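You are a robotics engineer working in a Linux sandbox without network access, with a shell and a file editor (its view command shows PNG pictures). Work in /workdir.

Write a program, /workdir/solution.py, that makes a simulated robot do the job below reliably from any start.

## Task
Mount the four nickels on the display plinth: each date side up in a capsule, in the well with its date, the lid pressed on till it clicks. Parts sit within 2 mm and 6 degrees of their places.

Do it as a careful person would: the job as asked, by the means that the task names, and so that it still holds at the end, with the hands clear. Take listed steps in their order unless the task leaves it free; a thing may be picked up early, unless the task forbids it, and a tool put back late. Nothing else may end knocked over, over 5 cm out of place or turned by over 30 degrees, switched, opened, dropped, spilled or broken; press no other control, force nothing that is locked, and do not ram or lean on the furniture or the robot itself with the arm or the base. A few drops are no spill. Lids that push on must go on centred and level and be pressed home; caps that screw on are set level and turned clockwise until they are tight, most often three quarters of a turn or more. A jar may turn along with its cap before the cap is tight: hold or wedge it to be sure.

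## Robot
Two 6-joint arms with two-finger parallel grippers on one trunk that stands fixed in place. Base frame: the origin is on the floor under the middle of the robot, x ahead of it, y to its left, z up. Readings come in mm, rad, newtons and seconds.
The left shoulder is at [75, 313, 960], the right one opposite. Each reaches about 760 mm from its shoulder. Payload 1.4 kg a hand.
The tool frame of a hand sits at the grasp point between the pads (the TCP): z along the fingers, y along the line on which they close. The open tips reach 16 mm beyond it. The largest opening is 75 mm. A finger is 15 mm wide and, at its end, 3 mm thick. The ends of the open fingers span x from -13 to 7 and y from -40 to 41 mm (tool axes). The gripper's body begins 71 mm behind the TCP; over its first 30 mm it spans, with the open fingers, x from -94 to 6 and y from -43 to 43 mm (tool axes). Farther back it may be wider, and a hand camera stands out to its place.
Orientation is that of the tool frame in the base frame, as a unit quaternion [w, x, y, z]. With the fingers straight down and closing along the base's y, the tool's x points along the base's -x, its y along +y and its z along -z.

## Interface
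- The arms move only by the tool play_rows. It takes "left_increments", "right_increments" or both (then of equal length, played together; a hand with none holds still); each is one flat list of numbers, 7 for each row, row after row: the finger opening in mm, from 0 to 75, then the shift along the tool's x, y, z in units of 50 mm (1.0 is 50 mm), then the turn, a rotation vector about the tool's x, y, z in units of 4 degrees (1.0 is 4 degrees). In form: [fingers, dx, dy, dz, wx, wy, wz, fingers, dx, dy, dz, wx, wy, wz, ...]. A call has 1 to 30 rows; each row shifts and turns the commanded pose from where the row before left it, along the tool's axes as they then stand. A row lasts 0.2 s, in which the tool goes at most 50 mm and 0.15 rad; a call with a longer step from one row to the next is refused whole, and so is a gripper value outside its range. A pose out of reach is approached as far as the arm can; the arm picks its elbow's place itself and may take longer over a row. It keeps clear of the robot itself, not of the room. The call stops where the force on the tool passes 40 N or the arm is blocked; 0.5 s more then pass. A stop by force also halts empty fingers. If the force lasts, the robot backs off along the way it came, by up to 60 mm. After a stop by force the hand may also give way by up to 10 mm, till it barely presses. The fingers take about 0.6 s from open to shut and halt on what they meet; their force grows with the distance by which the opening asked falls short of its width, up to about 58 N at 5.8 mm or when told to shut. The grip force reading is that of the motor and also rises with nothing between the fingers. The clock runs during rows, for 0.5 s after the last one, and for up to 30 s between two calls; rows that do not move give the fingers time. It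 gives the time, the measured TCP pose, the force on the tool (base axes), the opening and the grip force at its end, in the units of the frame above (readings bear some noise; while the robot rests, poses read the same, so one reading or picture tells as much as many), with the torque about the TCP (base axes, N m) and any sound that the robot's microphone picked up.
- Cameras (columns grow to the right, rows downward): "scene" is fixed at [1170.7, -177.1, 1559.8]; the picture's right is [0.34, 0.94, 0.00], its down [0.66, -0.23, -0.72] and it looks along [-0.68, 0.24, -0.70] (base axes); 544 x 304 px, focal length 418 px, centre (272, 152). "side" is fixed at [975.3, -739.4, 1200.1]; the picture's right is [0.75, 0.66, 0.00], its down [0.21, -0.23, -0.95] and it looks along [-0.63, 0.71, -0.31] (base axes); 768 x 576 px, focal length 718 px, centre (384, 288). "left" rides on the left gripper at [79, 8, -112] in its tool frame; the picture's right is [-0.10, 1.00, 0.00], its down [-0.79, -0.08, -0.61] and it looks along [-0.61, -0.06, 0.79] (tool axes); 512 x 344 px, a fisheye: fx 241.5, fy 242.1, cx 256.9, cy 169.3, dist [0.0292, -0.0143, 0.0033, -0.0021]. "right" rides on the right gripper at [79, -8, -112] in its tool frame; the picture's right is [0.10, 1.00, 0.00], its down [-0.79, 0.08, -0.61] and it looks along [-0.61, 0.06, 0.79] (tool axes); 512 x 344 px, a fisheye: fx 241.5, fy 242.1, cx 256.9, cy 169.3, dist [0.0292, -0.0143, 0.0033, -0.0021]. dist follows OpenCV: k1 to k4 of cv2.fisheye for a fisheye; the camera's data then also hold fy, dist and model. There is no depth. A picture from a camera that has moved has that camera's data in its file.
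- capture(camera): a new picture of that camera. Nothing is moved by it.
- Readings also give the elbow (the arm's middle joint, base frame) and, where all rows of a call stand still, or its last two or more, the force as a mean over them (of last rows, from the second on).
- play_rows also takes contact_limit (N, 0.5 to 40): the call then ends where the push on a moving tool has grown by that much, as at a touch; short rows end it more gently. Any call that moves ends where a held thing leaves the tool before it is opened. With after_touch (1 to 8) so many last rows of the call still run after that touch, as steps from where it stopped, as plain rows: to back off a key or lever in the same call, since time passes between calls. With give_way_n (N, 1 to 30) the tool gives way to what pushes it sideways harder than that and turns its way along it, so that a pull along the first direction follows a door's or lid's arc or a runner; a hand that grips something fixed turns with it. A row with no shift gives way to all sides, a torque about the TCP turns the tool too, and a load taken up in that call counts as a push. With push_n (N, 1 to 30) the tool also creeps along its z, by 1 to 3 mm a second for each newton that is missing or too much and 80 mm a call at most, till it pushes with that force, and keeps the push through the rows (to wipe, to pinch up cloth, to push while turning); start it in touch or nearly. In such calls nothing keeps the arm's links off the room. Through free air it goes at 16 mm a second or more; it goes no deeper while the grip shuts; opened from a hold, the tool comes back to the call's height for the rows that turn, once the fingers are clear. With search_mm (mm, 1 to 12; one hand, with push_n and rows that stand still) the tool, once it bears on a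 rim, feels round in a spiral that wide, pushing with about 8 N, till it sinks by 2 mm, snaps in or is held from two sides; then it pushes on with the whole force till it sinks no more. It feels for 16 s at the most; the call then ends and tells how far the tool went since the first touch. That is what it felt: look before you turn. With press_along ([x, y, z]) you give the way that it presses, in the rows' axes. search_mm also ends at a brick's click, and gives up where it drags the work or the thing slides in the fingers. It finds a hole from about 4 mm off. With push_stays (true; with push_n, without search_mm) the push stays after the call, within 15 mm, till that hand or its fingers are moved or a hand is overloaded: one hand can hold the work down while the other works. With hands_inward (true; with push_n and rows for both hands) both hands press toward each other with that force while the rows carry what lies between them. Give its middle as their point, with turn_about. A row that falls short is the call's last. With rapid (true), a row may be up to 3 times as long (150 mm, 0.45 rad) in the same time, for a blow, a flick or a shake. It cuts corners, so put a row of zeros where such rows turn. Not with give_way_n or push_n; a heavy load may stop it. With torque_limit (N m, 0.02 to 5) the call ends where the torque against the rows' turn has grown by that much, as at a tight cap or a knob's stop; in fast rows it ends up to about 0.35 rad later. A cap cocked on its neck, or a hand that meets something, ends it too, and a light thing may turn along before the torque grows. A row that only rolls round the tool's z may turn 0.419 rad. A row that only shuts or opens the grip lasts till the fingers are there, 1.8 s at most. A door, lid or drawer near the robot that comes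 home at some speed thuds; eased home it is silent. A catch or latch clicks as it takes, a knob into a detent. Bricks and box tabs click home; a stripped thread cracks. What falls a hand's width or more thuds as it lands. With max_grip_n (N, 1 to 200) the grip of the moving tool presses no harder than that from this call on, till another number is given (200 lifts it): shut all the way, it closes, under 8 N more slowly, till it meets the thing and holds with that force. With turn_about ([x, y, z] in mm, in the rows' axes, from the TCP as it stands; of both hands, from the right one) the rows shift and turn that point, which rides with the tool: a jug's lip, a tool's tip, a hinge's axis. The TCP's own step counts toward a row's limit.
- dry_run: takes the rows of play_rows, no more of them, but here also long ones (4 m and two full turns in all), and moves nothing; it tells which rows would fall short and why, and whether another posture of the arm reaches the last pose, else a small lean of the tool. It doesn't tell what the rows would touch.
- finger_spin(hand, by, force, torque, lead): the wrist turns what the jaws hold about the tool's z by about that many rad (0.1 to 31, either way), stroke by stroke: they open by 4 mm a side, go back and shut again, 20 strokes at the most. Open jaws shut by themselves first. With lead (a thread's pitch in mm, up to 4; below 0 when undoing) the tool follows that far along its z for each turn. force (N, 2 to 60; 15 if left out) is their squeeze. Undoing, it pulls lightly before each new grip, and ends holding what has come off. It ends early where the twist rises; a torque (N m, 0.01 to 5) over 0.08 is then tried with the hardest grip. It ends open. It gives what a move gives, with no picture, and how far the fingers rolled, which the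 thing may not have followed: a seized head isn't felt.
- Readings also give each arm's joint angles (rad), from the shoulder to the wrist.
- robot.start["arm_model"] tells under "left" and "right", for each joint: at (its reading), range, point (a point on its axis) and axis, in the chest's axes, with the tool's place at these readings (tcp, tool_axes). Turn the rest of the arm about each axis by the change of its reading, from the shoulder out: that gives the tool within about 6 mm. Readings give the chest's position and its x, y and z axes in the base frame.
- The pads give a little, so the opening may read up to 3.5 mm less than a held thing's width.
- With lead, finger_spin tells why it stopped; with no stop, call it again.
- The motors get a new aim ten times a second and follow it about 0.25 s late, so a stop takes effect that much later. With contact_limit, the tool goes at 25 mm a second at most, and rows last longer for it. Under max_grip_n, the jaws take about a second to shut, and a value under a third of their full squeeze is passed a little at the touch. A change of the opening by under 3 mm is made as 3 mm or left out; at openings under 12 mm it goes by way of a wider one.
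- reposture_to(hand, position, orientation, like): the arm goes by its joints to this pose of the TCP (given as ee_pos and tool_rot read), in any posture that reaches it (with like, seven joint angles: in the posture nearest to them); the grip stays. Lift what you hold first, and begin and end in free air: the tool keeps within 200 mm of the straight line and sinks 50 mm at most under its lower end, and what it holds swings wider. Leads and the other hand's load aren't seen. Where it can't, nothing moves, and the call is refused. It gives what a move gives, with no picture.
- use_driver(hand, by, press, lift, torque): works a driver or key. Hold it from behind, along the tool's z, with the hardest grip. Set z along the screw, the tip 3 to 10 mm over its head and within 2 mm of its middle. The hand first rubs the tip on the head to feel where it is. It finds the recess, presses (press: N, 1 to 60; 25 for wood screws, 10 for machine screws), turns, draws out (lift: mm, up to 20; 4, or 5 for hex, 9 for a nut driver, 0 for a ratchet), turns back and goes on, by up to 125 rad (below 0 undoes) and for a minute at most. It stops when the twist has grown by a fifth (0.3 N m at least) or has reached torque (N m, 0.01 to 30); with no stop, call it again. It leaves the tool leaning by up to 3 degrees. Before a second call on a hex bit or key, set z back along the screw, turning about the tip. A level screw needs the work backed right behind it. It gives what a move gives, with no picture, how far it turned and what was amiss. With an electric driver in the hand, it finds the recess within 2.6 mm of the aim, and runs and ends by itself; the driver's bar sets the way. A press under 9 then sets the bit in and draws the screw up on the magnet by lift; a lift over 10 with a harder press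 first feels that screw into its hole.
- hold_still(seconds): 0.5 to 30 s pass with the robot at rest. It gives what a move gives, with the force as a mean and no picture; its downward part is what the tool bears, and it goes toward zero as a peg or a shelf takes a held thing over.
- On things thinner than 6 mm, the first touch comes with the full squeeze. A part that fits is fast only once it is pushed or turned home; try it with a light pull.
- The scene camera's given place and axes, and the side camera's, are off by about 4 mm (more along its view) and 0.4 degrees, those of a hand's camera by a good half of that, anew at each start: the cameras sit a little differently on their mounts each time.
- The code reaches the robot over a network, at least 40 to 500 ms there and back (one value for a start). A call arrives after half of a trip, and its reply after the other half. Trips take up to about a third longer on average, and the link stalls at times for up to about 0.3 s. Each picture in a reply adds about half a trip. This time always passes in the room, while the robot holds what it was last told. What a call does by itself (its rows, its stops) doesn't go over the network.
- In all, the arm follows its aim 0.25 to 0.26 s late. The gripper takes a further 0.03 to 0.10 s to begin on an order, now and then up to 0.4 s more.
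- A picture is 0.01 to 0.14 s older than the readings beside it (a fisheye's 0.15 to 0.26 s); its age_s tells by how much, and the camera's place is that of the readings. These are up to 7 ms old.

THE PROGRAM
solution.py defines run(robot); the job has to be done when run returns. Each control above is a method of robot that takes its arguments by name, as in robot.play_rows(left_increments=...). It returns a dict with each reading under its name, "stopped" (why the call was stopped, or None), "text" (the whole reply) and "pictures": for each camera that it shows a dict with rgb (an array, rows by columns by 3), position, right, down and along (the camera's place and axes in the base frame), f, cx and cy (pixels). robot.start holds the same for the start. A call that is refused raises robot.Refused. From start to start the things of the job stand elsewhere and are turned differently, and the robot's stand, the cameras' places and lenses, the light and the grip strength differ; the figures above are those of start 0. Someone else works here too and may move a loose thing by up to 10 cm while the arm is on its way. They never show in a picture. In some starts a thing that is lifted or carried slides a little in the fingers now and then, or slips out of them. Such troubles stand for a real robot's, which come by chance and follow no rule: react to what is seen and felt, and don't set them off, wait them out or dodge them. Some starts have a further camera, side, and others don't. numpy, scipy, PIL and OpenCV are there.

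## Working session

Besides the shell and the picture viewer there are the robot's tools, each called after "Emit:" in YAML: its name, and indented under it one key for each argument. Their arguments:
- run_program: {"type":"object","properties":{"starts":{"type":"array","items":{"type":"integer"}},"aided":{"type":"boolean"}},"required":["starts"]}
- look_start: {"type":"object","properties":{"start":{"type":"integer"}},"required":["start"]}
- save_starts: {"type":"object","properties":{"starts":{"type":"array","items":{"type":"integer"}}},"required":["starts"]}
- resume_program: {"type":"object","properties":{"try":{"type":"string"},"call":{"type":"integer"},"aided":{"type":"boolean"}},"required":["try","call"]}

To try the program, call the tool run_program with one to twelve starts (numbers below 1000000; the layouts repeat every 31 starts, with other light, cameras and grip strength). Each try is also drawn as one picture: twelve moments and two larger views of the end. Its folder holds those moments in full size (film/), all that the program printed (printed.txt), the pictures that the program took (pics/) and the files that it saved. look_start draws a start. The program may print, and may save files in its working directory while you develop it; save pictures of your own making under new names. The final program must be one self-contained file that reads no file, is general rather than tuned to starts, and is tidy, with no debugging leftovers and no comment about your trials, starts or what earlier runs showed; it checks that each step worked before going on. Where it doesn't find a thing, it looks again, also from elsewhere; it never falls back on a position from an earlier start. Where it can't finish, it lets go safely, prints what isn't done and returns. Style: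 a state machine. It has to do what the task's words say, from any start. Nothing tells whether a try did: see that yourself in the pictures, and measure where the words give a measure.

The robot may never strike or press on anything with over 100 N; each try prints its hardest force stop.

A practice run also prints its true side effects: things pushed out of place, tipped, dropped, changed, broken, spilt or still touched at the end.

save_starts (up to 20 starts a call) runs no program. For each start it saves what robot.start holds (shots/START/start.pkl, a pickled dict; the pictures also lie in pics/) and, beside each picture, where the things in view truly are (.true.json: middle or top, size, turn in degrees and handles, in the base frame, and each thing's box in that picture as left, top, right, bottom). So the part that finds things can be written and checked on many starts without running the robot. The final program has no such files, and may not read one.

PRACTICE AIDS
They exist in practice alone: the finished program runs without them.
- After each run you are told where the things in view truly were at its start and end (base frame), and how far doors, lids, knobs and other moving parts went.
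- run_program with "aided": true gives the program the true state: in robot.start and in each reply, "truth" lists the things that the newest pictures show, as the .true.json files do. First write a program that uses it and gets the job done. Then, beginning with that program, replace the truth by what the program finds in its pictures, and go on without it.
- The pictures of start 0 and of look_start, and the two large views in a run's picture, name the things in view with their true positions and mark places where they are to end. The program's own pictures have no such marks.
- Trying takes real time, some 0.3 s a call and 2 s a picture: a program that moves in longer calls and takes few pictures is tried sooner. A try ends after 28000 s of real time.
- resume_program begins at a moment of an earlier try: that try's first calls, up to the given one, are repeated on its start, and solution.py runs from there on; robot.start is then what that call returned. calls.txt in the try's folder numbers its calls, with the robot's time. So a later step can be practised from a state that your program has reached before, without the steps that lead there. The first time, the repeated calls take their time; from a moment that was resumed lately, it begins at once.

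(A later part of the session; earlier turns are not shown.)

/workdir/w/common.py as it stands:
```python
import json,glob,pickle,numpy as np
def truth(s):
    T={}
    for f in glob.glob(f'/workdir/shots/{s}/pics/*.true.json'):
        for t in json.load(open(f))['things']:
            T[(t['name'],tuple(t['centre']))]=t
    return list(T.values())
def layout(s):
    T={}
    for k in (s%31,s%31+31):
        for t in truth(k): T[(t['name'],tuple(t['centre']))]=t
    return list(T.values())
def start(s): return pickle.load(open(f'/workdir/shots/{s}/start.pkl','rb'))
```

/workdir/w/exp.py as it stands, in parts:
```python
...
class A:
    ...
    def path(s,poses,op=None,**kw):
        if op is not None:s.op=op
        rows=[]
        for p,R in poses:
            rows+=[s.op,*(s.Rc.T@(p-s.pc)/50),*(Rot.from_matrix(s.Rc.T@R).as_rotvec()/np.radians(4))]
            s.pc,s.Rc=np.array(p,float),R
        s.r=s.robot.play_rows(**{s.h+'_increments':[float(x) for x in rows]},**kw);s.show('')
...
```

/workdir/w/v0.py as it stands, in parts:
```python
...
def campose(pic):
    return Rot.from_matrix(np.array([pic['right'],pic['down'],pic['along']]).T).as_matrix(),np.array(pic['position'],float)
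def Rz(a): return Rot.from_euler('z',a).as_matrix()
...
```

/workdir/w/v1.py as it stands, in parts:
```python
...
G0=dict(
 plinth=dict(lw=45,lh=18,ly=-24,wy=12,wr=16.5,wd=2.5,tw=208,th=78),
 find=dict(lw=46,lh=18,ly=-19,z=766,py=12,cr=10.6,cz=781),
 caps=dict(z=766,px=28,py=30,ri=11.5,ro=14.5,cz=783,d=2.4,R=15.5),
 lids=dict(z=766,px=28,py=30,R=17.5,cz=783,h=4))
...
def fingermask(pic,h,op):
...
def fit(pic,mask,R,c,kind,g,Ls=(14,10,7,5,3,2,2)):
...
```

```bash
cd /workdir; cat > w/cal4.py <<'E'
import sys;sys.path.insert(0,'/workdir/w')
from v1 import *
from plot import *
from common import *
from kin import *
np.set_printoptions(precision=2,suppress=True,linewidth=200,formatter={'float':lambda x:'%6.2f'%x})
G0['plinth'].update(lw=44,wr=15.9,wd=2.2);G0['caps'].update(z=767,ri=10.9,ro=14.7,d=2.5);G0['find'].update(lw=44,ly=-20,z=767)
log=pickle.load(open('/workdir/runs/009_start1/log.pkl','rb'));T={t['name']:t for t in truth(1)}
rng=np.random.default_rng(0);ims=[];kind='caps';last=None;ref=None
Y=Rz(np.radians(18))
for n,l in enumerate(log):
    if l['kind']!='pic':mv=l;continue
    pic=l['r']['pictures'][l['c']];t=T['capsule board'];B=Rz(np.radians(t['yaw']));R,c=campose(pic)
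    R,c=B.T@R,B.T@(c-np.r_[t['centre'][:2],0]);mask=fingermask(pic,l['c'],l['last'][l['c']+'_opening'])
    F=[]
    for k in range(30 if last is None else 1):
        D=Rot.from_rotvec(rng.normal(0,.045,3)).as_matrix()
        f=fit(pic,mask,D@R,c+rng.normal(0,5,3),kind,G0[kind]) if last is None else fit(pic,mask,last[0]@R,c+last[1],kind,G0[kind],(5,3,2,2))
        if f:F.append(f)
    f=max(F,key=lambda f:f['score']);last=(f['R']@R.T,f['c']-c)
    tip=np.array([0,-25,148.]);v=Y@B@(f['c']+f['R']@tip);e=Y@B@(c+R@tip)
    if ref is None:ref=(v,e,mv['q'],mv['qc'],f['R'],R)
    j=l.get('j',0)
    print(l.get('j','-'),'%6.1f'%((mv['qc']-ref[3])[j]*1e3),'q',(mv['q']-ref[2])*1e3,'enc',e-ref[1],'vis',v-ref[0],'diff',v-ref[0]-e+ref[1],Y@B@(Rot.from_matrix(f['R']@ref[4].T).as_rotvec()-Rot.from_matrix(R@ref[5].T).as_rotvec())*1e3)
E
python3 w/cal4.py
```

```text
-    0.0 q [  0.00   0.00   0.00   0.00   0.00   0.00] enc [  0.00   0.00   0.00] vis [  0.00   0.00   0.00] diff [  0.00   0.00   0.00] [  0.00   0.00   0.00]
0    2.7 q [  0.22  -0.04   0.09   0.08  -0.08   0.07] enc [  0.11  -0.36   0.12] vis [  0.07  -0.04  -0.00] diff [ -0.04   0.32  -0.12] [ -0.07   0.60   0.22]
0    3.6 q [  0.33   0.04  -0.08  -0.07  -0.13   0.10] enc [  0.11  -0.36   0.12] vis [  0.08  -0.07   0.04] diff [ -0.03   0.29  -0.09] [  0.13   0.64   0.04]
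0    4.5 q [  0.68   0.15  -0.62   1.26  -0.10   0.56] enc [  0.15  -0.49   0.13] vis [  0.12  -0.08   0.04] diff [ -0.03   0.40  -0.09] [ -0.19   1.01   0.45]
0    5.4 q [  0.63   0.22  -0.75   1.15  -0.08   0.54] enc [  0.19  -0.59   0.24] vis [  0.14  -0.10   0.05] diff [ -0.05   0.49  -0.19] [ -0.81   0.85   0.39]
0    6.3 q [  0.63   0.22  -0.75   1.15  -0.08   0.54] enc [  0.18  -0.59   0.13] vis [  0.18  -0.12   0.13] diff [ -0.00   0.48  -0.01] [ -1.21   0.43   0.25]
0    7.2 q [  2.09  -0.14  -0.86   1.31   0.11  -0.41] enc [  0.52  -0.99   0.60] vis [  0.18  -0.38   0.24] diff [ -0.33   0.61  -0.35] [ -0.87   0.55   1.57]
0    8.1 q [  2.97  -0.07  -0.27  -0.11  -0.23  -0.14] enc [  0.54  -1.51   0.50] vis [  0.27  -0.82   0.17] diff [ -0.27   0.69  -0.33] [ -0.30   0.55   1.09]
0    9.0 q [  4.20   0.15  -1.03   1.04   0.11  -0.38] enc [  0.28  -1.68   0.24] vis [  0.26  -1.22   0.27] diff [ -0.02   0.47   0.04] [ -0.96  -0.21   1.62]
0    9.9 q [  4.37   0.17  -1.07   1.00   0.05  -0.33] enc [  0.32  -1.79   0.25] vis [  0.30  -1.28   0.29] diff [ -0.02   0.51   0.04] [ -1.07   0.02   1.47]
0   10.8 q [  5.82   0.01  -1.14   1.07   0.30  -0.50] enc [  0.32  -2.22   0.36] vis [  0.31  -1.79   0.37] diff [ -0.01   0.43   0.01] [  0.71  -1.07   1.30]
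0    5.4 q [  4.15   0.03  -1.19   1.02   0.13  -0.39] enc [  0.41  -1.66   0.37] vis [  0.40  -1.79   0.42] diff [ -0.01  -0.13   0.06] [ -0.01  -0.63   0.17]
0    1.8 q [  0.87   0.10  -1.07   0.75  -0.19  -0.17] enc [  0.56  -0.66   0.60] vis [  0.45  -1.80   0.45] diff [ -0.11  -1.14  -0.14] [  0.12  -0.69  -3.01]
0    0.9 q [  0.82  -0.02  -1.24   0.72  -0.17  -0.18] enc [  0.67  -0.62   0.61] vis [  0.54  -1.76   0.41] diff [ -0.14  -1.14  -0.20] [ -0.49  -0.79  -3.08]
0    0.0 q [  0.82   0.49  -2.13   1.35  -0.17  -0.18] enc [  0.68  -0.62   0.62] vis [  0.59  -1.74   0.44] diff [ -0.09  -1.12  -0.18] [ -0.29  -0.69  -2.95]
0   -0.9 q [  0.77   0.55  -2.26   1.23  -0.15  -0.20] enc [  0.79  -0.59   0.63] vis [  0.67  -1.72   0.44] diff [ -0.12  -1.13  -0.19] [  0.09  -0.31  -2.82]
0   -1.8 q [  0.22   0.55  -2.27   1.23   0.06  -0.37] enc [  0.84  -0.32   0.64] vis [  0.75  -1.68   0.38] diff [ -0.08  -1.36  -0.26] [  0.02   0.25  -3.45]
0   -2.7 q [ -0.68   0.60  -2.36   1.14  -0.86  -0.12] enc [  0.88  -0.27   0.64] vis [  0.76  -1.68   0.41] diff [ -0.12  -1.41  -0.23] [ -0.35   0.23  -3.68]
0   -3.6 q [ -0.44   0.60  -2.36   1.14  -0.07   0.73] enc [  0.89  -0.24   0.65] vis [  0.79  -1.65   0.43] diff [ -0.10  -1.41  -0.22] [  0.11   0.13  -3.69]
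0   -4.5 q [ -0.44   0.41  -2.39   1.24  -0.07   0.73] enc [  0.89  -0.24   0.75] vis [  0.82  -1.61   0.44] diff [ -0.07  -1.37  -0.30] [  0.10   0.27  -3.85]
0   -5.4 q [ -0.49   0.29  -2.56   1.21  -0.05   0.72] enc [  1.03  -0.35   0.67] vis [  0.84  -1.56   0.50] diff [ -0.19  -1.21  -0.16] [  0.23  -0.45  -3.92]
0   -6.3 q [ -1.50   0.25  -2.48   1.27   0.25   0.84] enc [  1.05   0.13   0.78] vis [  0.82  -1.29   0.64] diff [ -0.23  -1.42  -0.14] [  0.07  -0.12  -4.54]
-    0.0 q [  0.01  -0.57  -0.37   3.02   0.38   0.75] enc [ -0.51  -0.39   0.54] vis [ -0.49  -1.14   0.46] diff [  0.02  -0.74  -0.08] [  1.31  -0.76  -2.41]
1    7.8 q [  0.10  -0.86   0.82  -0.41   0.41   0.77] enc [  0.02  -0.39   0.44] vis [  0.04  -1.11   0.40] diff [  0.02  -0.72  -0.05] [  1.28   0.40  -2.22]
1   10.4 q [ -0.98   0.65   1.30  -0.31  -0.08   1.08] enc [ -0.19   0.07  -0.33] vis [ -0.24  -1.07  -0.07] diff [ -0.04  -1.15   0.26] [  0.07  -0.88  -2.97]
1   13.0 q [ -0.98   0.65   1.30  -0.31  -0.08   1.08] enc [ -0.21   0.07  -0.35] vis [ -0.24  -1.07  -0.12] diff [ -0.04  -1.14   0.23] [  0.88  -0.64  -2.89]
1   15.6 q [ -0.55   0.93   1.13  -0.61  -0.14   0.71] enc [ -0.13  -0.06  -0.50] vis [ -0.17  -1.06  -0.17] diff [ -0.04  -1.00   0.33] [  0.98  -1.07  -2.38]
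1   18.2 q [  0.24   9.71  -0.46   4.80  -0.05   0.92] enc [ -2.12  -0.57  -3.07] vis [ -2.40  -1.07  -2.87] diff [ -0.28  -0.51   0.20] [ -0.28   0.03  -1.65]
1   20.8 q [ -0.86  11.40  -0.47   1.84   0.07   0.67] enc [ -1.89  -0.18  -3.85] vis [ -1.81  -1.05  -3.20] diff [  0.08  -0.87   0.65] [  0.20  -0.37  -2.78]
1   23.4 q [ -0.01  11.59  -0.43   1.75   0.10   0.84] enc [ -1.98  -0.44  -4.10] vis [ -1.86  -1.01  -3.40] diff [  0.12  -0.57   0.69] [ -0.50   0.66  -2.25]
1   26.0 q [  0.05  11.71  -0.27   1.77   0.08   0.85] enc [ -2.00  -0.44  -4.11] vis [ -1.89  -1.00  -3.44] diff [  0.10  -0.57   0.67] [ -0.70   0.35  -2.23]
1   28.6 q [  0.44  14.01  -0.28  -0.41  -0.07   0.97] enc [ -1.58  -0.67  -4.27] vis [ -1.66  -0.99  -4.03] diff [ -0.08  -0.32   0.24] [ -1.19   0.36  -1.72]
1   31.2 q [  2.22  25.05  -0.09   3.51   1.98   0.93] enc [ -4.36  -0.79  -8.56] vis [ -4.46  -1.11  -7.74] diff [ -0.10  -0.33   0.82] [ -1.14  -0.95  -1.15]
1   15.6 q [  1.04  23.57  -0.54   4.92   1.61   1.18] enc [ -4.15  -0.49  -7.99] vis [ -4.37  -1.11  -7.67] diff [ -0.22  -0.62   0.32] [ -1.12  -0.19  -1.55]
1    5.2 q [ -1.04  15.09  -4.30   4.08   0.02   0.63] enc [ -1.36   0.12  -4.34] vis [ -1.97  -1.06  -4.56] diff [ -0.61  -1.17  -0.21] [ -0.65   1.47  -2.75]
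1    2.6 q [ -0.22  14.38  -5.44   4.60   0.50   0.73] enc [ -1.00  -0.29  -3.43] vis [ -1.33  -0.99  -3.88] diff [ -0.33  -0.69  -0.45] [ -0.60   0.82  -1.98]
1    0.0 q [ -0.61  14.59  -5.46   4.46   0.65   0.61] enc [ -0.98  -0.29  -3.42] vis [ -1.27  -0.97  -3.85] diff [ -0.29  -0.68  -0.43] [ -1.07   1.73  -2.04]
1   -2.6 q [ -1.58  14.48  -5.41   4.26   0.63   0.83] enc [ -0.86   0.11  -3.40] vis [ -1.14  -0.98  -3.85] diff [ -0.28  -1.09  -0.45] [ -0.13   2.31  -2.55]
1   -5.2 q [  1.91  12.61  -5.12   4.66   2.19   0.75] enc [ -0.56  -0.72  -2.75] vis [ -0.94  -0.95  -3.24] diff [ -0.38  -0.23  -0.49] [ -1.99   1.03  -1.18]
1   -7.8 q [  0.86  12.53  -5.14   4.36   1.45   1.09] enc [ -0.44  -0.55  -2.71] vis [ -0.84  -0.96  -3.15] diff [ -0.40  -0.41  -0.44] [ -1.41   1.11  -1.77]
1  -10.4 q [  2.26   4.58  -6.07   6.56   1.85   0.89] enc [  0.14  -0.47   0.03] vis [ -0.07  -0.98  -0.60] diff [ -0.21  -0.51  -0.64] [ -2.06   1.71  -1.65]
1  -13.0 q [  0.99   4.11  -6.09   6.54   1.57   1.11] enc [  0.17  -0.37   0.30] vis [ -0.02  -0.99  -0.32] diff [ -0.19  -0.62  -0.62] [ -1.38   0.54  -1.65]
1  -15.6 q [ -0.25  -1.59  -5.68   6.11   2.23   0.64] enc [  0.97  -0.02   2.13] vis [  0.88  -1.01   1.58] diff [ -0.09  -0.98  -0.55] [ -0.91   0.59  -1.82]
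1  -18.2 q [  1.70  -1.88  -5.91   6.16   2.30   0.62] enc [  1.08  -0.24   2.27] vis [  0.93  -1.00   1.65] diff [ -0.15  -0.76  -0.62] [ -1.47   1.06  -1.61]
-    0.0 q [  1.13   3.05  -2.10   3.02   3.53   1.10] enc [ -0.09  -0.37  -0.34] vis [ -0.32  -1.23  -0.70] diff [ -0.23  -0.86  -0.36] [ -0.95   0.78  -3.28]
2    4.2 q [  0.19   3.30  -1.77   3.06   2.26   0.82] enc [ -0.36  -0.09  -0.52] vis [ -0.43  -1.20  -0.70] diff [ -0.07  -1.12  -0.19] [ -0.70  -0.58  -3.59]
2    5.6 q [  0.19   3.11  -1.81   3.15   2.26   0.82] enc [ -0.35  -0.08  -0.41] vis [ -0.46  -1.20  -0.70] diff [ -0.11  -1.12  -0.29] [ -0.34  -0.69  -3.68]
2    7.0 q [  2.10   2.76   1.27   2.55   2.28   0.79] enc [ -1.25  -0.57  -1.24] vis [ -1.43  -1.18  -1.30] diff [ -0.18  -0.61  -0.06] [ -0.95   0.89  -2.01]
2    8.4 q [  0.70   2.86   1.47   2.59   2.00   0.98] enc [ -1.37  -0.23  -1.27] vis [ -1.55  -1.18  -1.25] diff [ -0.18  -0.95   0.01] [ -0.71  -0.48  -2.39]
2    9.8 q [  0.31   3.26   1.49   2.36   2.15   0.86] enc [ -1.41  -0.11  -1.38] vis [ -1.59  -1.16  -1.31] diff [ -0.18  -1.05   0.07] [ -1.13   0.12  -2.89]
2   11.2 q [  0.25   3.00   4.19   2.48   2.06   0.86] enc [ -2.65   0.03  -1.90] vis [ -2.82  -1.19  -2.05] diff [ -0.17  -1.22  -0.15] [ -1.01   0.17  -3.05]
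2   12.6 q [ -0.03   3.27   4.47   2.48   2.17   0.77] enc [ -2.80   0.14  -1.93] vis [ -2.89  -1.16  -2.11] diff [ -0.08  -1.30  -0.17] [ -1.13  -0.34  -3.25]
2   14.0 q [ -0.03   3.27   4.47   2.48   2.17   0.77] enc [ -2.81   0.15  -2.04] vis [ -2.94  -1.15  -2.14] diff [ -0.12  -1.30  -0.10] [ -0.44  -0.12  -3.24]
2   15.4 q [  0.12   3.40   8.00   2.16   2.38   0.78] enc [ -3.82  -0.10  -2.75] vis [ -4.10  -1.13  -2.78] diff [ -0.28  -1.03  -0.03] [ -1.52   0.63  -3.09]
2   16.8 q [ -0.04   3.38   8.05   2.20   2.44   0.73] enc [ -3.86   0.01  -2.86] vis [ -4.20  -1.11  -2.81] diff [ -0.34  -1.12   0.05] [ -1.46   0.10  -3.03]
2    8.4 q [  0.83   3.15   8.53   2.62   3.74   0.99] enc [ -4.27  -0.20  -2.80] vis [ -4.63  -1.15  -2.76] diff [ -0.35  -0.95   0.04] [ -1.63  -0.20  -3.05]
2    2.8 q [  1.41   2.73   4.33   6.46   3.57   1.17] enc [ -3.74  -0.34  -1.73] vis [ -3.67  -1.06  -2.01] diff [  0.07  -0.72  -0.28] [ -2.52   0.27  -2.28]
2    1.4 q [  1.53   2.82   4.15   6.31   3.52   1.20] enc [ -3.57  -0.41  -1.69] vis [ -3.52  -1.09  -1.99] diff [  0.06  -0.68  -0.29] [ -1.95   1.24  -2.58]
2   -0.0 q [  1.47   2.69   3.99   6.29   3.54   1.19] enc [ -3.45  -0.37  -1.57] vis [ -3.42  -1.07  -1.88] diff [  0.02  -0.70  -0.31] [ -2.01   0.26  -2.48]
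2   -1.4 q [  2.44   2.75   3.79   2.84   3.73   0.90] enc [ -2.43  -0.69  -1.51] vis [ -2.58  -1.07  -1.79] diff [ -0.15  -0.38  -0.28] [ -1.58   1.65  -1.58]
2   -2.8 q [  2.06   2.78   3.74   2.80   3.88   0.78] enc [ -2.37  -0.42  -1.49] vis [ -2.51  -1.06  -1.71] diff [ -0.14  -0.63  -0.21] [ -2.15   0.50  -2.13]
2   -4.2 q [  2.01   2.65   3.58   2.78   3.90   0.76] enc [ -2.25  -0.39  -1.37] vis [ -2.45  -1.03  -1.64] diff [ -0.20  -0.63  -0.27] [ -2.40   0.26  -1.83]
2   -5.6 q [  2.38   2.24   1.08   2.75   3.81   0.87] enc [ -1.40  -0.63  -0.74] vis [ -1.37  -1.04  -1.05] diff [  0.04  -0.42  -0.31] [ -1.26   0.03  -1.98]
2   -7.0 q [ -0.30   1.93  -5.01   4.37   2.21   0.68] enc [  0.88  -0.05   0.49] vis [  0.76  -0.96   0.34] diff [ -0.12  -0.90  -0.14] [ -0.59   0.36  -2.63]
2   -8.4 q [  1.21   2.72  -5.55   4.49   3.63   1.04] enc [  0.99   0.01   0.60] vis [  0.85  -0.93   0.37] diff [ -0.14  -0.94  -0.23] [ -1.19  -0.27  -2.93]
2   -9.8 q [  1.04   2.91  -9.12   4.88   3.38   1.03] enc [  1.86   0.01   1.51] vis [  1.78  -0.95   1.24] diff [ -0.08  -0.97  -0.28] [  0.71  -0.61  -2.29]
-    0.0 q [  0.16  -4.21   3.38   2.67   0.30  -2.41] enc [ -1.13   0.05   0.88] vis [ -1.30  -1.08   0.55] diff [ -0.16  -1.13  -0.33] [ -0.24   1.11  -2.78]
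3    6.0 q [ -0.62  -3.92   3.46   4.53   0.18  -2.55] enc [ -1.67   0.03   0.78] vis [ -1.79  -1.06   0.63] diff [ -0.13  -1.08  -0.15] [ -0.29  -1.33  -2.78]
3    8.0 q [  0.02  -3.88   3.37   4.46   0.30  -2.45] enc [ -1.63  -0.09   0.78] vis [ -1.75  -1.03   0.62] diff [ -0.12  -0.93  -0.16] [ -1.07  -1.09  -2.73]
3   10.0 q [  0.19  -3.86   3.33   4.42   0.23  -2.40] enc [ -1.59  -0.21   0.79] vis [ -1.79  -1.04   0.65] diff [ -0.20  -0.83  -0.14] [  0.03  -1.21  -2.19]
3   12.0 q [ -1.16  -3.77   2.83  12.94   0.07  -2.20] enc [ -3.71   0.16   0.40] vis [ -3.76  -1.07   0.65] diff [ -0.05  -1.23   0.25] [ -0.44  -0.10  -3.38]
3   14.0 q [ -0.88  -3.67   2.62  12.76  -0.04  -2.11] enc [ -3.61  -0.05   0.43] vis [ -3.71  -1.05   0.71] diff [ -0.10  -1.00   0.27] [ -0.12  -0.75  -3.15]
3   16.0 q [ -0.50  -3.36   1.74  13.52  -0.19  -1.99] enc [ -3.57  -0.18   0.55] vis [ -3.68  -1.04   0.71] diff [ -0.11  -0.86   0.17] [ -0.19  -0.29  -2.70]
3   18.0 q [ -0.55  -3.30   1.61  13.40  -0.17  -2.01] enc [ -3.57  -0.18   0.55] vis [ -3.68  -1.03   0.70] diff [ -0.12  -0.85   0.15] [ -0.18  -0.53  -2.68]
3   20.0 q [ -0.08  -2.96   1.34  19.10  -0.06  -2.37] enc [ -4.88  -0.35   0.59] vis [ -4.94  -1.07   0.66] diff [ -0.05  -0.71   0.06] [ -0.45   0.27  -2.88]
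3   22.0 q [ -0.14  -2.89   1.20  18.99  -0.04  -2.39] enc [ -4.78  -0.32   0.60] vis [ -4.90  -1.07   0.75] diff [ -0.12  -0.75   0.15] [ -0.09  -0.08  -2.82]
3   24.0 q [  0.04  -3.95   1.70  18.70  -0.05  -2.34] enc [ -4.73  -0.44   0.72] vis [ -4.89  -1.06   0.75] diff [ -0.16  -0.62   0.04] [ -0.40  -0.06  -2.56]
3   12.0 q [ -0.23  -3.41   2.25  13.84   0.16  -2.44] enc [ -3.59  -0.04   0.77] vis [ -3.81  -1.01   0.73] diff [ -0.23  -0.97  -0.05] [ -0.87   0.54  -2.07]
3    4.0 q [  1.21  -2.34   1.57  13.72   0.33  -2.18] enc [ -3.46  -0.52   0.79] vis [ -3.75  -1.00   0.80] diff [ -0.29  -0.47   0.01] [ -1.30   0.29  -0.64]
3    2.0 q [  1.16  -2.46   1.40  13.70   0.35  -2.20] enc [ -3.33  -0.49   0.81] vis [ -3.63  -1.01   0.83] diff [ -0.30  -0.53   0.02] [ -1.22   0.52  -0.99]
3    0.0 q [  1.11  -2.58   1.24  13.68   0.37  -2.21] enc [ -3.20  -0.46   0.85] vis [ -3.52  -1.03   0.88] diff [ -0.32  -0.57   0.03] [ -0.80   0.09  -0.95]
3   -2.0 q [  0.86  -2.92   0.69   6.41   1.61  -2.20] enc [ -1.37  -0.33   0.96] vis [ -1.42  -0.97   0.90] diff [ -0.06  -0.65  -0.06] [ -0.24   0.00  -1.27]
3   -4.0 q [  2.43  -2.13  -0.38   6.76   1.83  -2.34] enc [ -1.20  -0.82   0.81] vis [ -1.26  -0.96   0.92] diff [ -0.06  -0.14   0.11] [ -0.50  -0.19  -0.10]
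3   -6.0 q [  2.38  -2.06  -0.51   6.65   1.85  -2.35] enc [ -1.05  -0.88   0.93] vis [ -1.21  -0.98   1.00] diff [ -0.16  -0.11   0.07] [ -0.33  -1.58  -0.19]
3   -8.0 q [  1.33  -2.34  -0.76   6.67   1.52  -2.48] enc [ -0.99  -0.60   0.96] vis [ -1.11  -0.99   1.08] diff [ -0.12  -0.39   0.13] [  0.22  -1.84  -0.57]
3  -10.0 q [  1.75  -2.08  -2.40  -5.33   2.02  -2.18] enc [  2.63  -0.46   1.59] vis [  2.45  -0.86   1.47] diff [ -0.17  -0.40  -0.13] [ -0.48   0.08  -0.74]
3  -12.0 q [  1.75  -2.08  -2.40  -5.33   2.02  -2.18] enc [  2.62  -0.46   1.59] vis [  2.43  -0.87   1.47] diff [ -0.19  -0.41  -0.12] [ -0.24  -0.31  -0.72]
3  -14.0 q [  1.92  -2.05  -2.44  -5.37   1.96  -2.13] enc [  2.65  -0.58   1.59] vis [  2.46  -0.86   1.46] diff [ -0.19  -0.29  -0.13] [ -0.74  -0.43  -0.65]
-    0.0 q [ -1.24   4.82  -3.79   1.39   0.43  -0.33] enc [  0.63   0.21  -0.44] vis [  0.44  -1.02  -0.84] diff [ -0.19  -1.24  -0.40] [ -1.39   0.41  -3.04]
4    5.4 q [ -1.58   4.97  -3.67   1.37   0.56  -0.43] enc [  0.61   0.61  -0.46] vis [  0.35  -0.98  -0.85] diff [ -0.26  -1.59  -0.39] [ -1.05  -0.33  -3.32]
4    7.2 q [ -0.74   5.10  -3.46   1.54   5.89  -0.23] enc [  0.56   0.85  -0.61] vis [  0.32  -0.32  -0.81] diff [ -0.24  -1.17  -0.20] [ -2.32   0.55  -3.05]
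4    9.0 q [ -0.31   4.87  -3.43   1.63   5.45  -0.54] enc [  0.56   0.86  -0.61] vis [  0.26  -0.32  -0.76] diff [ -0.30  -1.18  -0.15] [ -1.77  -0.04  -3.06]
4   10.8 q [ -0.31   4.87  -3.43   1.63   5.45  -0.54] enc [  0.56   0.86  -0.61] vis [  0.22  -0.28  -0.74] diff [ -0.33  -1.13  -0.13] [ -2.19   0.37  -2.93]
4   12.6 q [ -2.03   4.94  -3.39   1.97   5.60  -0.43] enc [  0.50   1.47  -0.62] vis [  0.18  -0.27  -0.73] diff [ -0.32  -1.74  -0.12] [ -1.80   0.39  -4.05]
4   14.4 q [ -1.22   4.73  -3.64   2.56   7.26  -0.43] enc [  0.17   1.49  -0.45] vis [  0.19   0.27  -0.81] diff [  0.02  -1.21  -0.36] [ -3.12   1.09  -3.63]
4   16.2 q [ -1.56   5.17  -3.15   1.73   7.39  -0.53] enc [  0.13   1.61  -0.55] vis [  0.13   0.27  -0.79] diff [ -0.00  -1.34  -0.23] [ -2.11   0.99  -3.68]
4   18.0 q [ -1.72   5.04  -3.45   2.48   7.45  -0.58] enc [  0.11   1.73  -0.45] vis [  0.12   0.32  -0.79] diff [  0.01  -1.41  -0.33] [ -2.61   1.28  -3.77]
4   19.8 q [ -1.02   5.08  -3.51   2.46  10.83  -0.43] enc [  0.19   1.96  -0.51] vis [  0.08   0.80  -0.78] diff [ -0.10  -1.16  -0.27] [ -2.71   0.64  -3.87]
4   21.6 q [ -1.02   4.83  -3.06   2.15  10.83  -0.43] enc [  0.06   2.03  -0.51] vis [  0.07   0.82  -0.78] diff [  0.01  -1.22  -0.27] [ -2.54   0.87  -3.83]
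4   10.8 q [  0.14   4.85  -3.09   2.13  10.84  -0.60] enc [  0.17   1.61  -0.49] vis [  0.05   0.89  -0.77] diff [ -0.12  -0.72  -0.28] [ -1.16   0.91  -2.74]
4    3.6 q [ -0.84   4.57  -3.14   4.22   6.24  -0.30] enc [ -0.41   1.31  -0.58] vis [ -0.64   0.53  -0.70] diff [ -0.23  -0.78  -0.12] [ -0.11   0.25  -2.63]
4    1.8 q [ -0.67   4.59  -3.18   4.18   6.18  -0.25] enc [ -0.38   1.17  -0.68] vis [ -0.63   0.55  -0.68] diff [ -0.26  -0.63  -0.00] [ -0.37   0.09  -2.13]
4    0.0 q [ -0.51   4.42  -3.25   4.24   6.11  -0.19] enc [ -0.32   1.06  -0.56] vis [ -0.59   0.52  -0.63] diff [ -0.27  -0.54  -0.07] [  0.58   0.00  -1.67]
4   -1.8 q [  1.21   4.52  -3.38   4.83   6.72  -0.19] enc [ -0.38   0.39  -0.27] vis [ -0.54   0.54  -0.61] diff [ -0.16   0.14  -0.34] [ -0.23  -0.49  -0.81]
4   -3.6 q [  0.91   4.59  -3.51   4.72   6.02  -0.28] enc [ -0.24   0.33  -0.15] vis [ -0.45   0.48  -0.60] diff [ -0.21   0.15  -0.45] [  0.34  -0.09  -1.31]
4   -5.4 q [  0.91   4.40  -3.55   4.81   6.02  -0.28] enc [ -0.22   0.32  -0.14] vis [ -0.38   0.46  -0.56] diff [ -0.16   0.13  -0.42] [  0.77   0.36  -1.23]
4   -7.2 q [  0.32   4.38  -3.54   4.78   4.24  -0.41] enc [ -0.28   0.36  -0.12] vis [ -0.35   0.23  -0.56] diff [ -0.07  -0.13  -0.44] [  1.03   0.39  -2.13]
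4   -9.0 q [  0.82   4.44  -3.66   4.68   4.05  -0.25] enc [ -0.19  -0.01  -0.12] vis [ -0.28   0.23  -0.53] diff [ -0.10   0.24  -0.41] [  0.30   0.31  -1.63]
4  -10.8 q [ -0.69   4.57  -4.03   4.17  -5.06   0.08] enc [ -0.14  -0.74  -0.31] vis [ -0.18  -1.57  -0.47] diff [ -0.04  -0.83  -0.16] [  0.72   0.33  -2.42]
4  -12.6 q [ -0.69   4.57  -4.03   4.17  -5.06   0.08] enc [ -0.12  -0.75  -0.29] vis [ -0.14  -1.54  -0.37] diff [ -0.01  -0.79  -0.08] [ -0.13   0.70  -2.51]
-    0.0 q [  0.59  -2.01   6.75   2.71   4.05   0.89] enc [ -2.67   0.16  -0.75] vis [ -2.93  -0.53  -0.83] diff [ -0.25  -0.69  -0.09] [ -1.48  -0.66  -1.72]
5    5.4 q [  0.54  -1.95   6.61   2.60   4.08   0.88] enc [ -2.55   0.20  -0.72] vis [ -2.80  -0.56  -0.82] diff [ -0.25  -0.75  -0.10] [ -1.02   0.57  -2.13]
5    7.2 q [ -0.41  -2.04   6.37   2.46   3.66   3.15] enc [ -2.48   0.36  -0.67] vis [ -2.74  -0.69  -0.73] diff [ -0.26  -1.04  -0.06] [  1.07   0.97  -3.48]
5    9.0 q [ -0.41  -2.04   6.37   2.46   3.66   3.15] enc [ -2.36   0.39  -0.55] vis [ -2.66  -0.66  -0.71] diff [ -0.30  -1.06  -0.17] [  1.05   1.48  -3.22]
5   10.8 q [ -0.47  -2.17   6.20   2.44   3.68   3.13] enc [ -2.35   0.39  -0.53] vis [ -2.59  -0.67  -0.67] diff [ -0.24  -1.06  -0.14] [  0.84   1.25  -3.38]
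5   12.6 q [ -0.52  -2.10   6.07   2.33   3.70   3.11] enc [ -2.20   0.34  -0.51] vis [ -2.56  -0.62  -0.56] diff [ -0.36  -0.96  -0.05] [  0.46   0.34  -3.15]
5   14.4 q [ -0.52  -1.78   5.14   3.04   3.70   3.12] enc [ -2.18   0.34  -0.49] vis [ -2.48  -0.61  -0.49] diff [ -0.31  -0.95   0.00] [  0.07   0.14  -3.20]
5   16.2 q [ -0.35  -1.95   5.07   3.10   3.64   3.17] enc [ -2.16   0.33  -0.37] vis [ -2.40  -0.58  -0.49] diff [ -0.25  -0.91  -0.12] [ -0.35   0.40  -3.13]
5   18.0 q [  0.15  -1.82   5.08   2.74   4.12   7.56] enc [ -2.22  -0.06  -0.35] vis [ -2.29  -0.77  -0.52] diff [ -0.08  -0.71  -0.17] [  0.50   0.16  -3.45]
5   19.8 q [  0.10  -2.02   5.23   2.09   4.14   7.54] enc [ -2.10  -0.04  -0.33] vis [ -2.23  -0.75  -0.51] diff [ -0.13  -0.71  -0.18] [  0.14  -0.17  -3.23]
5   21.6 q [  0.27  -2.00   5.18   2.06   4.08   7.59] enc [ -2.09  -0.04  -0.32] vis [ -2.13  -0.77  -0.47] diff [ -0.04  -0.73  -0.15] [  0.80   0.75  -3.25]
5   10.8 q [ -0.42  -1.98   5.14   2.01   3.98   7.47] enc [ -2.00   0.13  -0.30] vis [ -2.06  -0.75  -0.45] diff [ -0.06  -0.88  -0.15] [  0.64   1.33  -3.59]
5    3.6 q [  0.05  -2.07   4.75   2.70   4.09   6.74] enc [ -1.98   0.05  -0.21] vis [ -2.02  -0.72  -0.42] diff [ -0.05  -0.77  -0.21] [ -1.22  -0.08  -2.30]
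5    1.8 q [ -0.10  -2.16   4.53   2.64   3.91   1.15] enc [ -1.79   0.47  -0.16] vis [ -1.95  -0.53  -0.32] diff [ -0.16  -1.00  -0.16] [ -0.29   0.02  -2.39]
5    0.0 q [ -0.14  -2.39   4.43   2.43   3.98   1.13] enc [ -1.68   0.50  -0.15] vis [ -1.87  -0.50  -0.27] diff [ -0.19  -1.00  -0.12] [ -0.54  -0.34  -2.13]
5   -1.8 q [  1.32  -1.67   4.20   1.86   3.65   2.71] enc [ -1.64  -0.02  -0.13] vis [ -1.82  -0.47  -0.26] diff [ -0.19  -0.45  -0.13] [ -1.49  -0.05  -1.19]
5   -3.6 q [  1.32  -1.67   4.20   1.86   3.65   2.71] enc [ -1.60  -0.13  -0.12] vis [ -1.77  -0.49  -0.30] diff [ -0.17  -0.36  -0.18] [ -1.46   0.31  -1.11]
5   -5.4 q [  0.94  -1.58   3.67   2.23   3.66   1.03] enc [ -1.54   0.14   0.00] vis [ -1.73  -0.51  -0.21] diff [ -0.19  -0.65  -0.21] [ -0.63   0.06  -1.74]
5   -7.2 q [  0.85  -1.64   3.94   1.54   3.68  -2.26] enc [ -1.56   0.27   0.02] vis [ -1.67  -0.36  -0.18] diff [ -0.11  -0.62  -0.20] [ -0.73   1.52  -1.11]
5   -9.0 q [  0.64  -1.70   3.50   2.18   3.76  -2.33] enc [ -1.57   0.38   0.14] vis [ -1.65  -0.36  -0.16] diff [ -0.08  -0.74  -0.30] [ -0.39   0.91  -1.26]
5  -10.8 q [  0.64  -1.59   3.85   1.46   3.76  -2.33] enc [ -1.50   0.52   0.05] vis [ -1.61  -0.36  -0.16] diff [ -0.12  -0.88  -0.21] [ -0.43   1.32  -1.42]
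5  -12.6 q [  0.64  -1.59   3.85   1.46   3.76  -2.33] enc [ -1.50   0.51   0.05] vis [ -1.59  -0.33  -0.15] diff [ -0.10  -0.85  -0.19] [ -0.80   1.59  -1.43]
```

```bash
cd /workdir; ls; ls w runs; cat w/common.py w/kin.py w/exp.py w/v0.py
```

```text
pics
runs
shots
solution.py
start0
w
runs:
003_start1
004_start1
005_start1
006_start1
007_start1
008_start1
009_start1

w:
__pycache__
a.png
cal.pkl
cal.py
cal2.py
cal3.py
cal4.py
common.py
exp.py
kin.py
m.png
plot.py
v0.py
v1.py
import json,glob,pickle,numpy as np
def truth(s):
    T={}
    for f in glob.glob(f'/workdir/shots/{s}/pics/*.true.json'):
        for t in json.load(open(f))['things']:
            T[(t['name'],tuple(t['centre']))]=t
    return list(T.values())
def layout(s):
    T={}
    for k in (s%31,s%31+31):
        for t in truth(k): T[(t['name'],tuple(t['centre']))]=t
    return list(T.values())
def start(s): return pickle.load(open(f'/workdir/shots/{s}/start.pkl','rb'))
import numpy as np
from scipy.spatial.transform import Rotation as Rot
J=[0,1,3,4,5,6]
class Kin:
    def __init__(s,m):
        s.at=np.array(m['at'])[J]; s.pt=np.array(m['point'])[J]+[0,0,960]; s.ax=np.array(m['axis'])[J]
        s.ax/=np.linalg.norm(s.ax,axis=1)[:,None]
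        s.lim=np.array(m['range'])[J]
        s.p=np.array(m['tcp'])+[0,0,960]; s.R=Rot.from_matrix(np.array(m['tool_axes']).T).as_matrix()
    def fk(s,q,jac=False):
        R=np.eye(3);t=np.zeros(3);A=[];P=[]
        for i in range(6):
            A.append(R@s.ax[i]);P.append(R@s.pt[i]+t)
            r=Rot.from_rotvec(s.ax[i]*(q[i]-s.at[i])).as_matrix()
            t=t+R@(s.pt[i]-r@s.pt[i]);R=R@r
        p=R@s.p+t;Rt=R@s.R
        if jac: return p,Rt,np.vstack([np.cross(A,p-np.array(P)).T,np.array(A).T])
        return p,Rt
    def ik(s,p,R,q):
        q=np.array(q,float)
        for _ in range(50):
            a,B,Jc=s.fk(q,True)
            e=np.r_[p-a,300*Rot.from_matrix(R@B.T).as_rotvec()];Jc[3:]*=300
            if np.abs(e).max()<1e-3:break
            d=np.linalg.solve(Jc.T@Jc+1*np.eye(6),Jc.T@e)
            q+=d*min(1,.3/np.abs(d).max())
        return q
def pose(r,h):
    q=r[h+'_tool_rot']; return np.array(r[h+'_ee_pos'],float), Rot.from_quat([q[1],q[2],q[3],q[0]]).as_matrix()
import sys,time,pickle
sys.path.insert(0,'/workdir/w')
from kin import *
np.set_printoptions(precision=2,suppress=True,linewidth=200)
def tool(yaw,tilt):
    return Rot.from_euler('z',yaw,degrees=True).as_matrix()@Rot.from_euler('y',-tilt,degrees=True).as_matrix()@np.diag([-1.,1,-1])
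class A:
    def __init__(s,robot,h,log):
        s.robot=robot;s.h=h;s.r=robot.start;s.K=Kin(robot.start['arm_model'][h]);s.pc,s.Rc=pose(s.r,h);s.op=75;s.log=log
        s.qc=s.q()
    def q(s): return np.array(s.r[s.h+'_joint angles'])[J]
    def qfine(s):
        p,R=pose(s.r,s.h);q=s.q();a,B,Jc=s.K.fk(q,True)
        M=np.vstack([Jc[:3]/0.06,np.eye(6)/0.0003,Jc[3:]/0.0006]);e=np.r_[(p-a)/0.06,np.zeros(6),Rot.from_matrix(R@B.T).as_rotvec()/0.0006]
        return q+np.linalg.lstsq(M,e,rcond=None)[0]
    def rep(s,p,R):
        x=Rot.from_matrix(R).as_quat()
        s.r=s.robot.reposture_to(hand=s.h,position=[float(v) for v in p],orientation=[float(x[3]),*map(float,x[:3])])
        s.pc,s.Rc=np.array(p,float),R;s.show('rep')
    def path(s,poses,op=None,**kw):
        if op is not None:s.op=op
        rows=[]
        for p,R in poses:
            rows+=[s.op,*(s.Rc.T@(p-s.pc)/50),*(Rot.from_matrix(s.Rc.T@R).as_rotvec()/np.radians(4))]
            s.pc,s.Rc=np.array(p,float),R
        s.r=s.robot.play_rows(**{s.h+'_increments':[float(x) for x in rows]},**kw);s.show('')
    def go(s,p,R=None,op=None,n=None,still=0,**kw):
        p=np.array(p,float);R=s.Rc if R is None else R
        rv=Rot.from_matrix(s.Rc.T@R).as_rotvec()
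        n=n or int(max(1,np.ceil(np.linalg.norm(p-s.pc)/30),np.ceil(np.linalg.norm(rv)/0.12)))
        s.path([(s.pc+(p-s.pc)*i/n,s.Rc@Rot.from_rotvec(rv*i/n).as_matrix()) for i in range(1,n+1)]+[(p,R)]*still,op,**kw)
    def goq(s,q,**kw): s.go(*s.K.fk(q),**kw)
    def show(s,tag):
        r=s.r;m,Rm=pose(r,s.h);s.qc=s.K.ik(s.pc,s.Rc,s.q())
        ex=[l for l in r['text'].split('\n') if not l.startswith(('left_','right_','chest','time_s')) and 'joints allow' not in l]
        print(tag,'t',r['time_s'],'cmd',s.pc,'err',m-s.pc,'dq',1000*(s.qfine()-s.qc),'F',r[s.h+'_contact_force'],'op',r[s.h+'_opening'],r[s.h+'_finger_force'],r['stopped'] or '',*ex)
        s.log.append(dict(kind='move',h=s.h,r=r,pc=s.pc,Rc=s.Rc,qc=s.qc,q=s.qfine(),tag=tag))
    def hold(s,t):
        s.r=s.robot.hold_still(seconds=t);s.show('hold')
    def cap(s,c=None):
        r=s.robot.capture(camera=c or s.h);s.log.append(dict(kind='pic',h=s.h,c=c or s.h,r=r,last=s.r));return r
# measuring tool: multi-view edge fit with free shape parameters
import cv2,numpy as np,pickle
from scipy.spatial.transform import Rotation as Rot
from scipy.optimize import least_squares
def proj(pic,X):
    if 'dist' in pic:
        r=np.hypot(X[...,0],X[...,1])+1e-9;t=np.arctan2(r,X[...,2]);k=pic['dist'];t2=t*t
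        s=t*(1+t2*(k[0]+t2*(k[1]+t2*(k[2]+t2*k[3]))))/r
        return np.stack([pic['f']*s*X[...,0]+pic['cx'],pic['fy']*s*X[...,1]+pic['cy']],-1)-.5
    return np.stack([pic['f']*X[...,0]/X[...,2]+pic['cx'],pic['f']*X[...,1]/X[...,2]+pic['cy']],-1)-.5
def campose(pic):
    return Rot.from_matrix(np.array([pic['right'],pic['down'],pic['along']]).T).as_matrix(),np.array(pic['position'],float)
def Rz(a): return Rot.from_euler('z',a).as_matrix()
def rect(cx,cy,w,h,z,n=(30,14),m=1.5):
    P=[];N=[]
    for s in(-1,1):
        for t in np.linspace(-1,1,n[0]):P.append([cx+t*(w/2-m),cy+s*h/2,z]);N.append([0,s,0])
        for t in np.linspace(-1,1,n[1]):P.append([cx+s*w/2,cy+t*(h/2-m),z]);N.append([s,0,0])
    return np.array(P,float),np.array(N,float)
def circ(cx,cy,r,z,n=48):
    a=np.arange(n)*2*np.pi/n;N=np.c_[np.cos(a),np.sin(a),0*a]
    return N*r+[cx,cy,z],N
def rectify(pic,R,c,z,xr,yr,s):
    X,Y=np.meshgrid(np.arange(*xr,1/s),np.arange(yr[1],yr[0],-1/s))
    uv=proj(pic,(np.stack([X,Y,0*X+z],-1)-c)@R).astype(np.float32)
    return cv2.remap(pic['rgb'][:,:,::-1],uv[...,0],uv[...,1],cv2.INTER_CUBIC)
def pics(run):
    log=pickle.load(open(f'/workdir/runs/{run}/log.pkl','rb'))
    if isinstance(log,tuple):log=log[0]
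    return [l for l in log if l['kind']=='pic']
```

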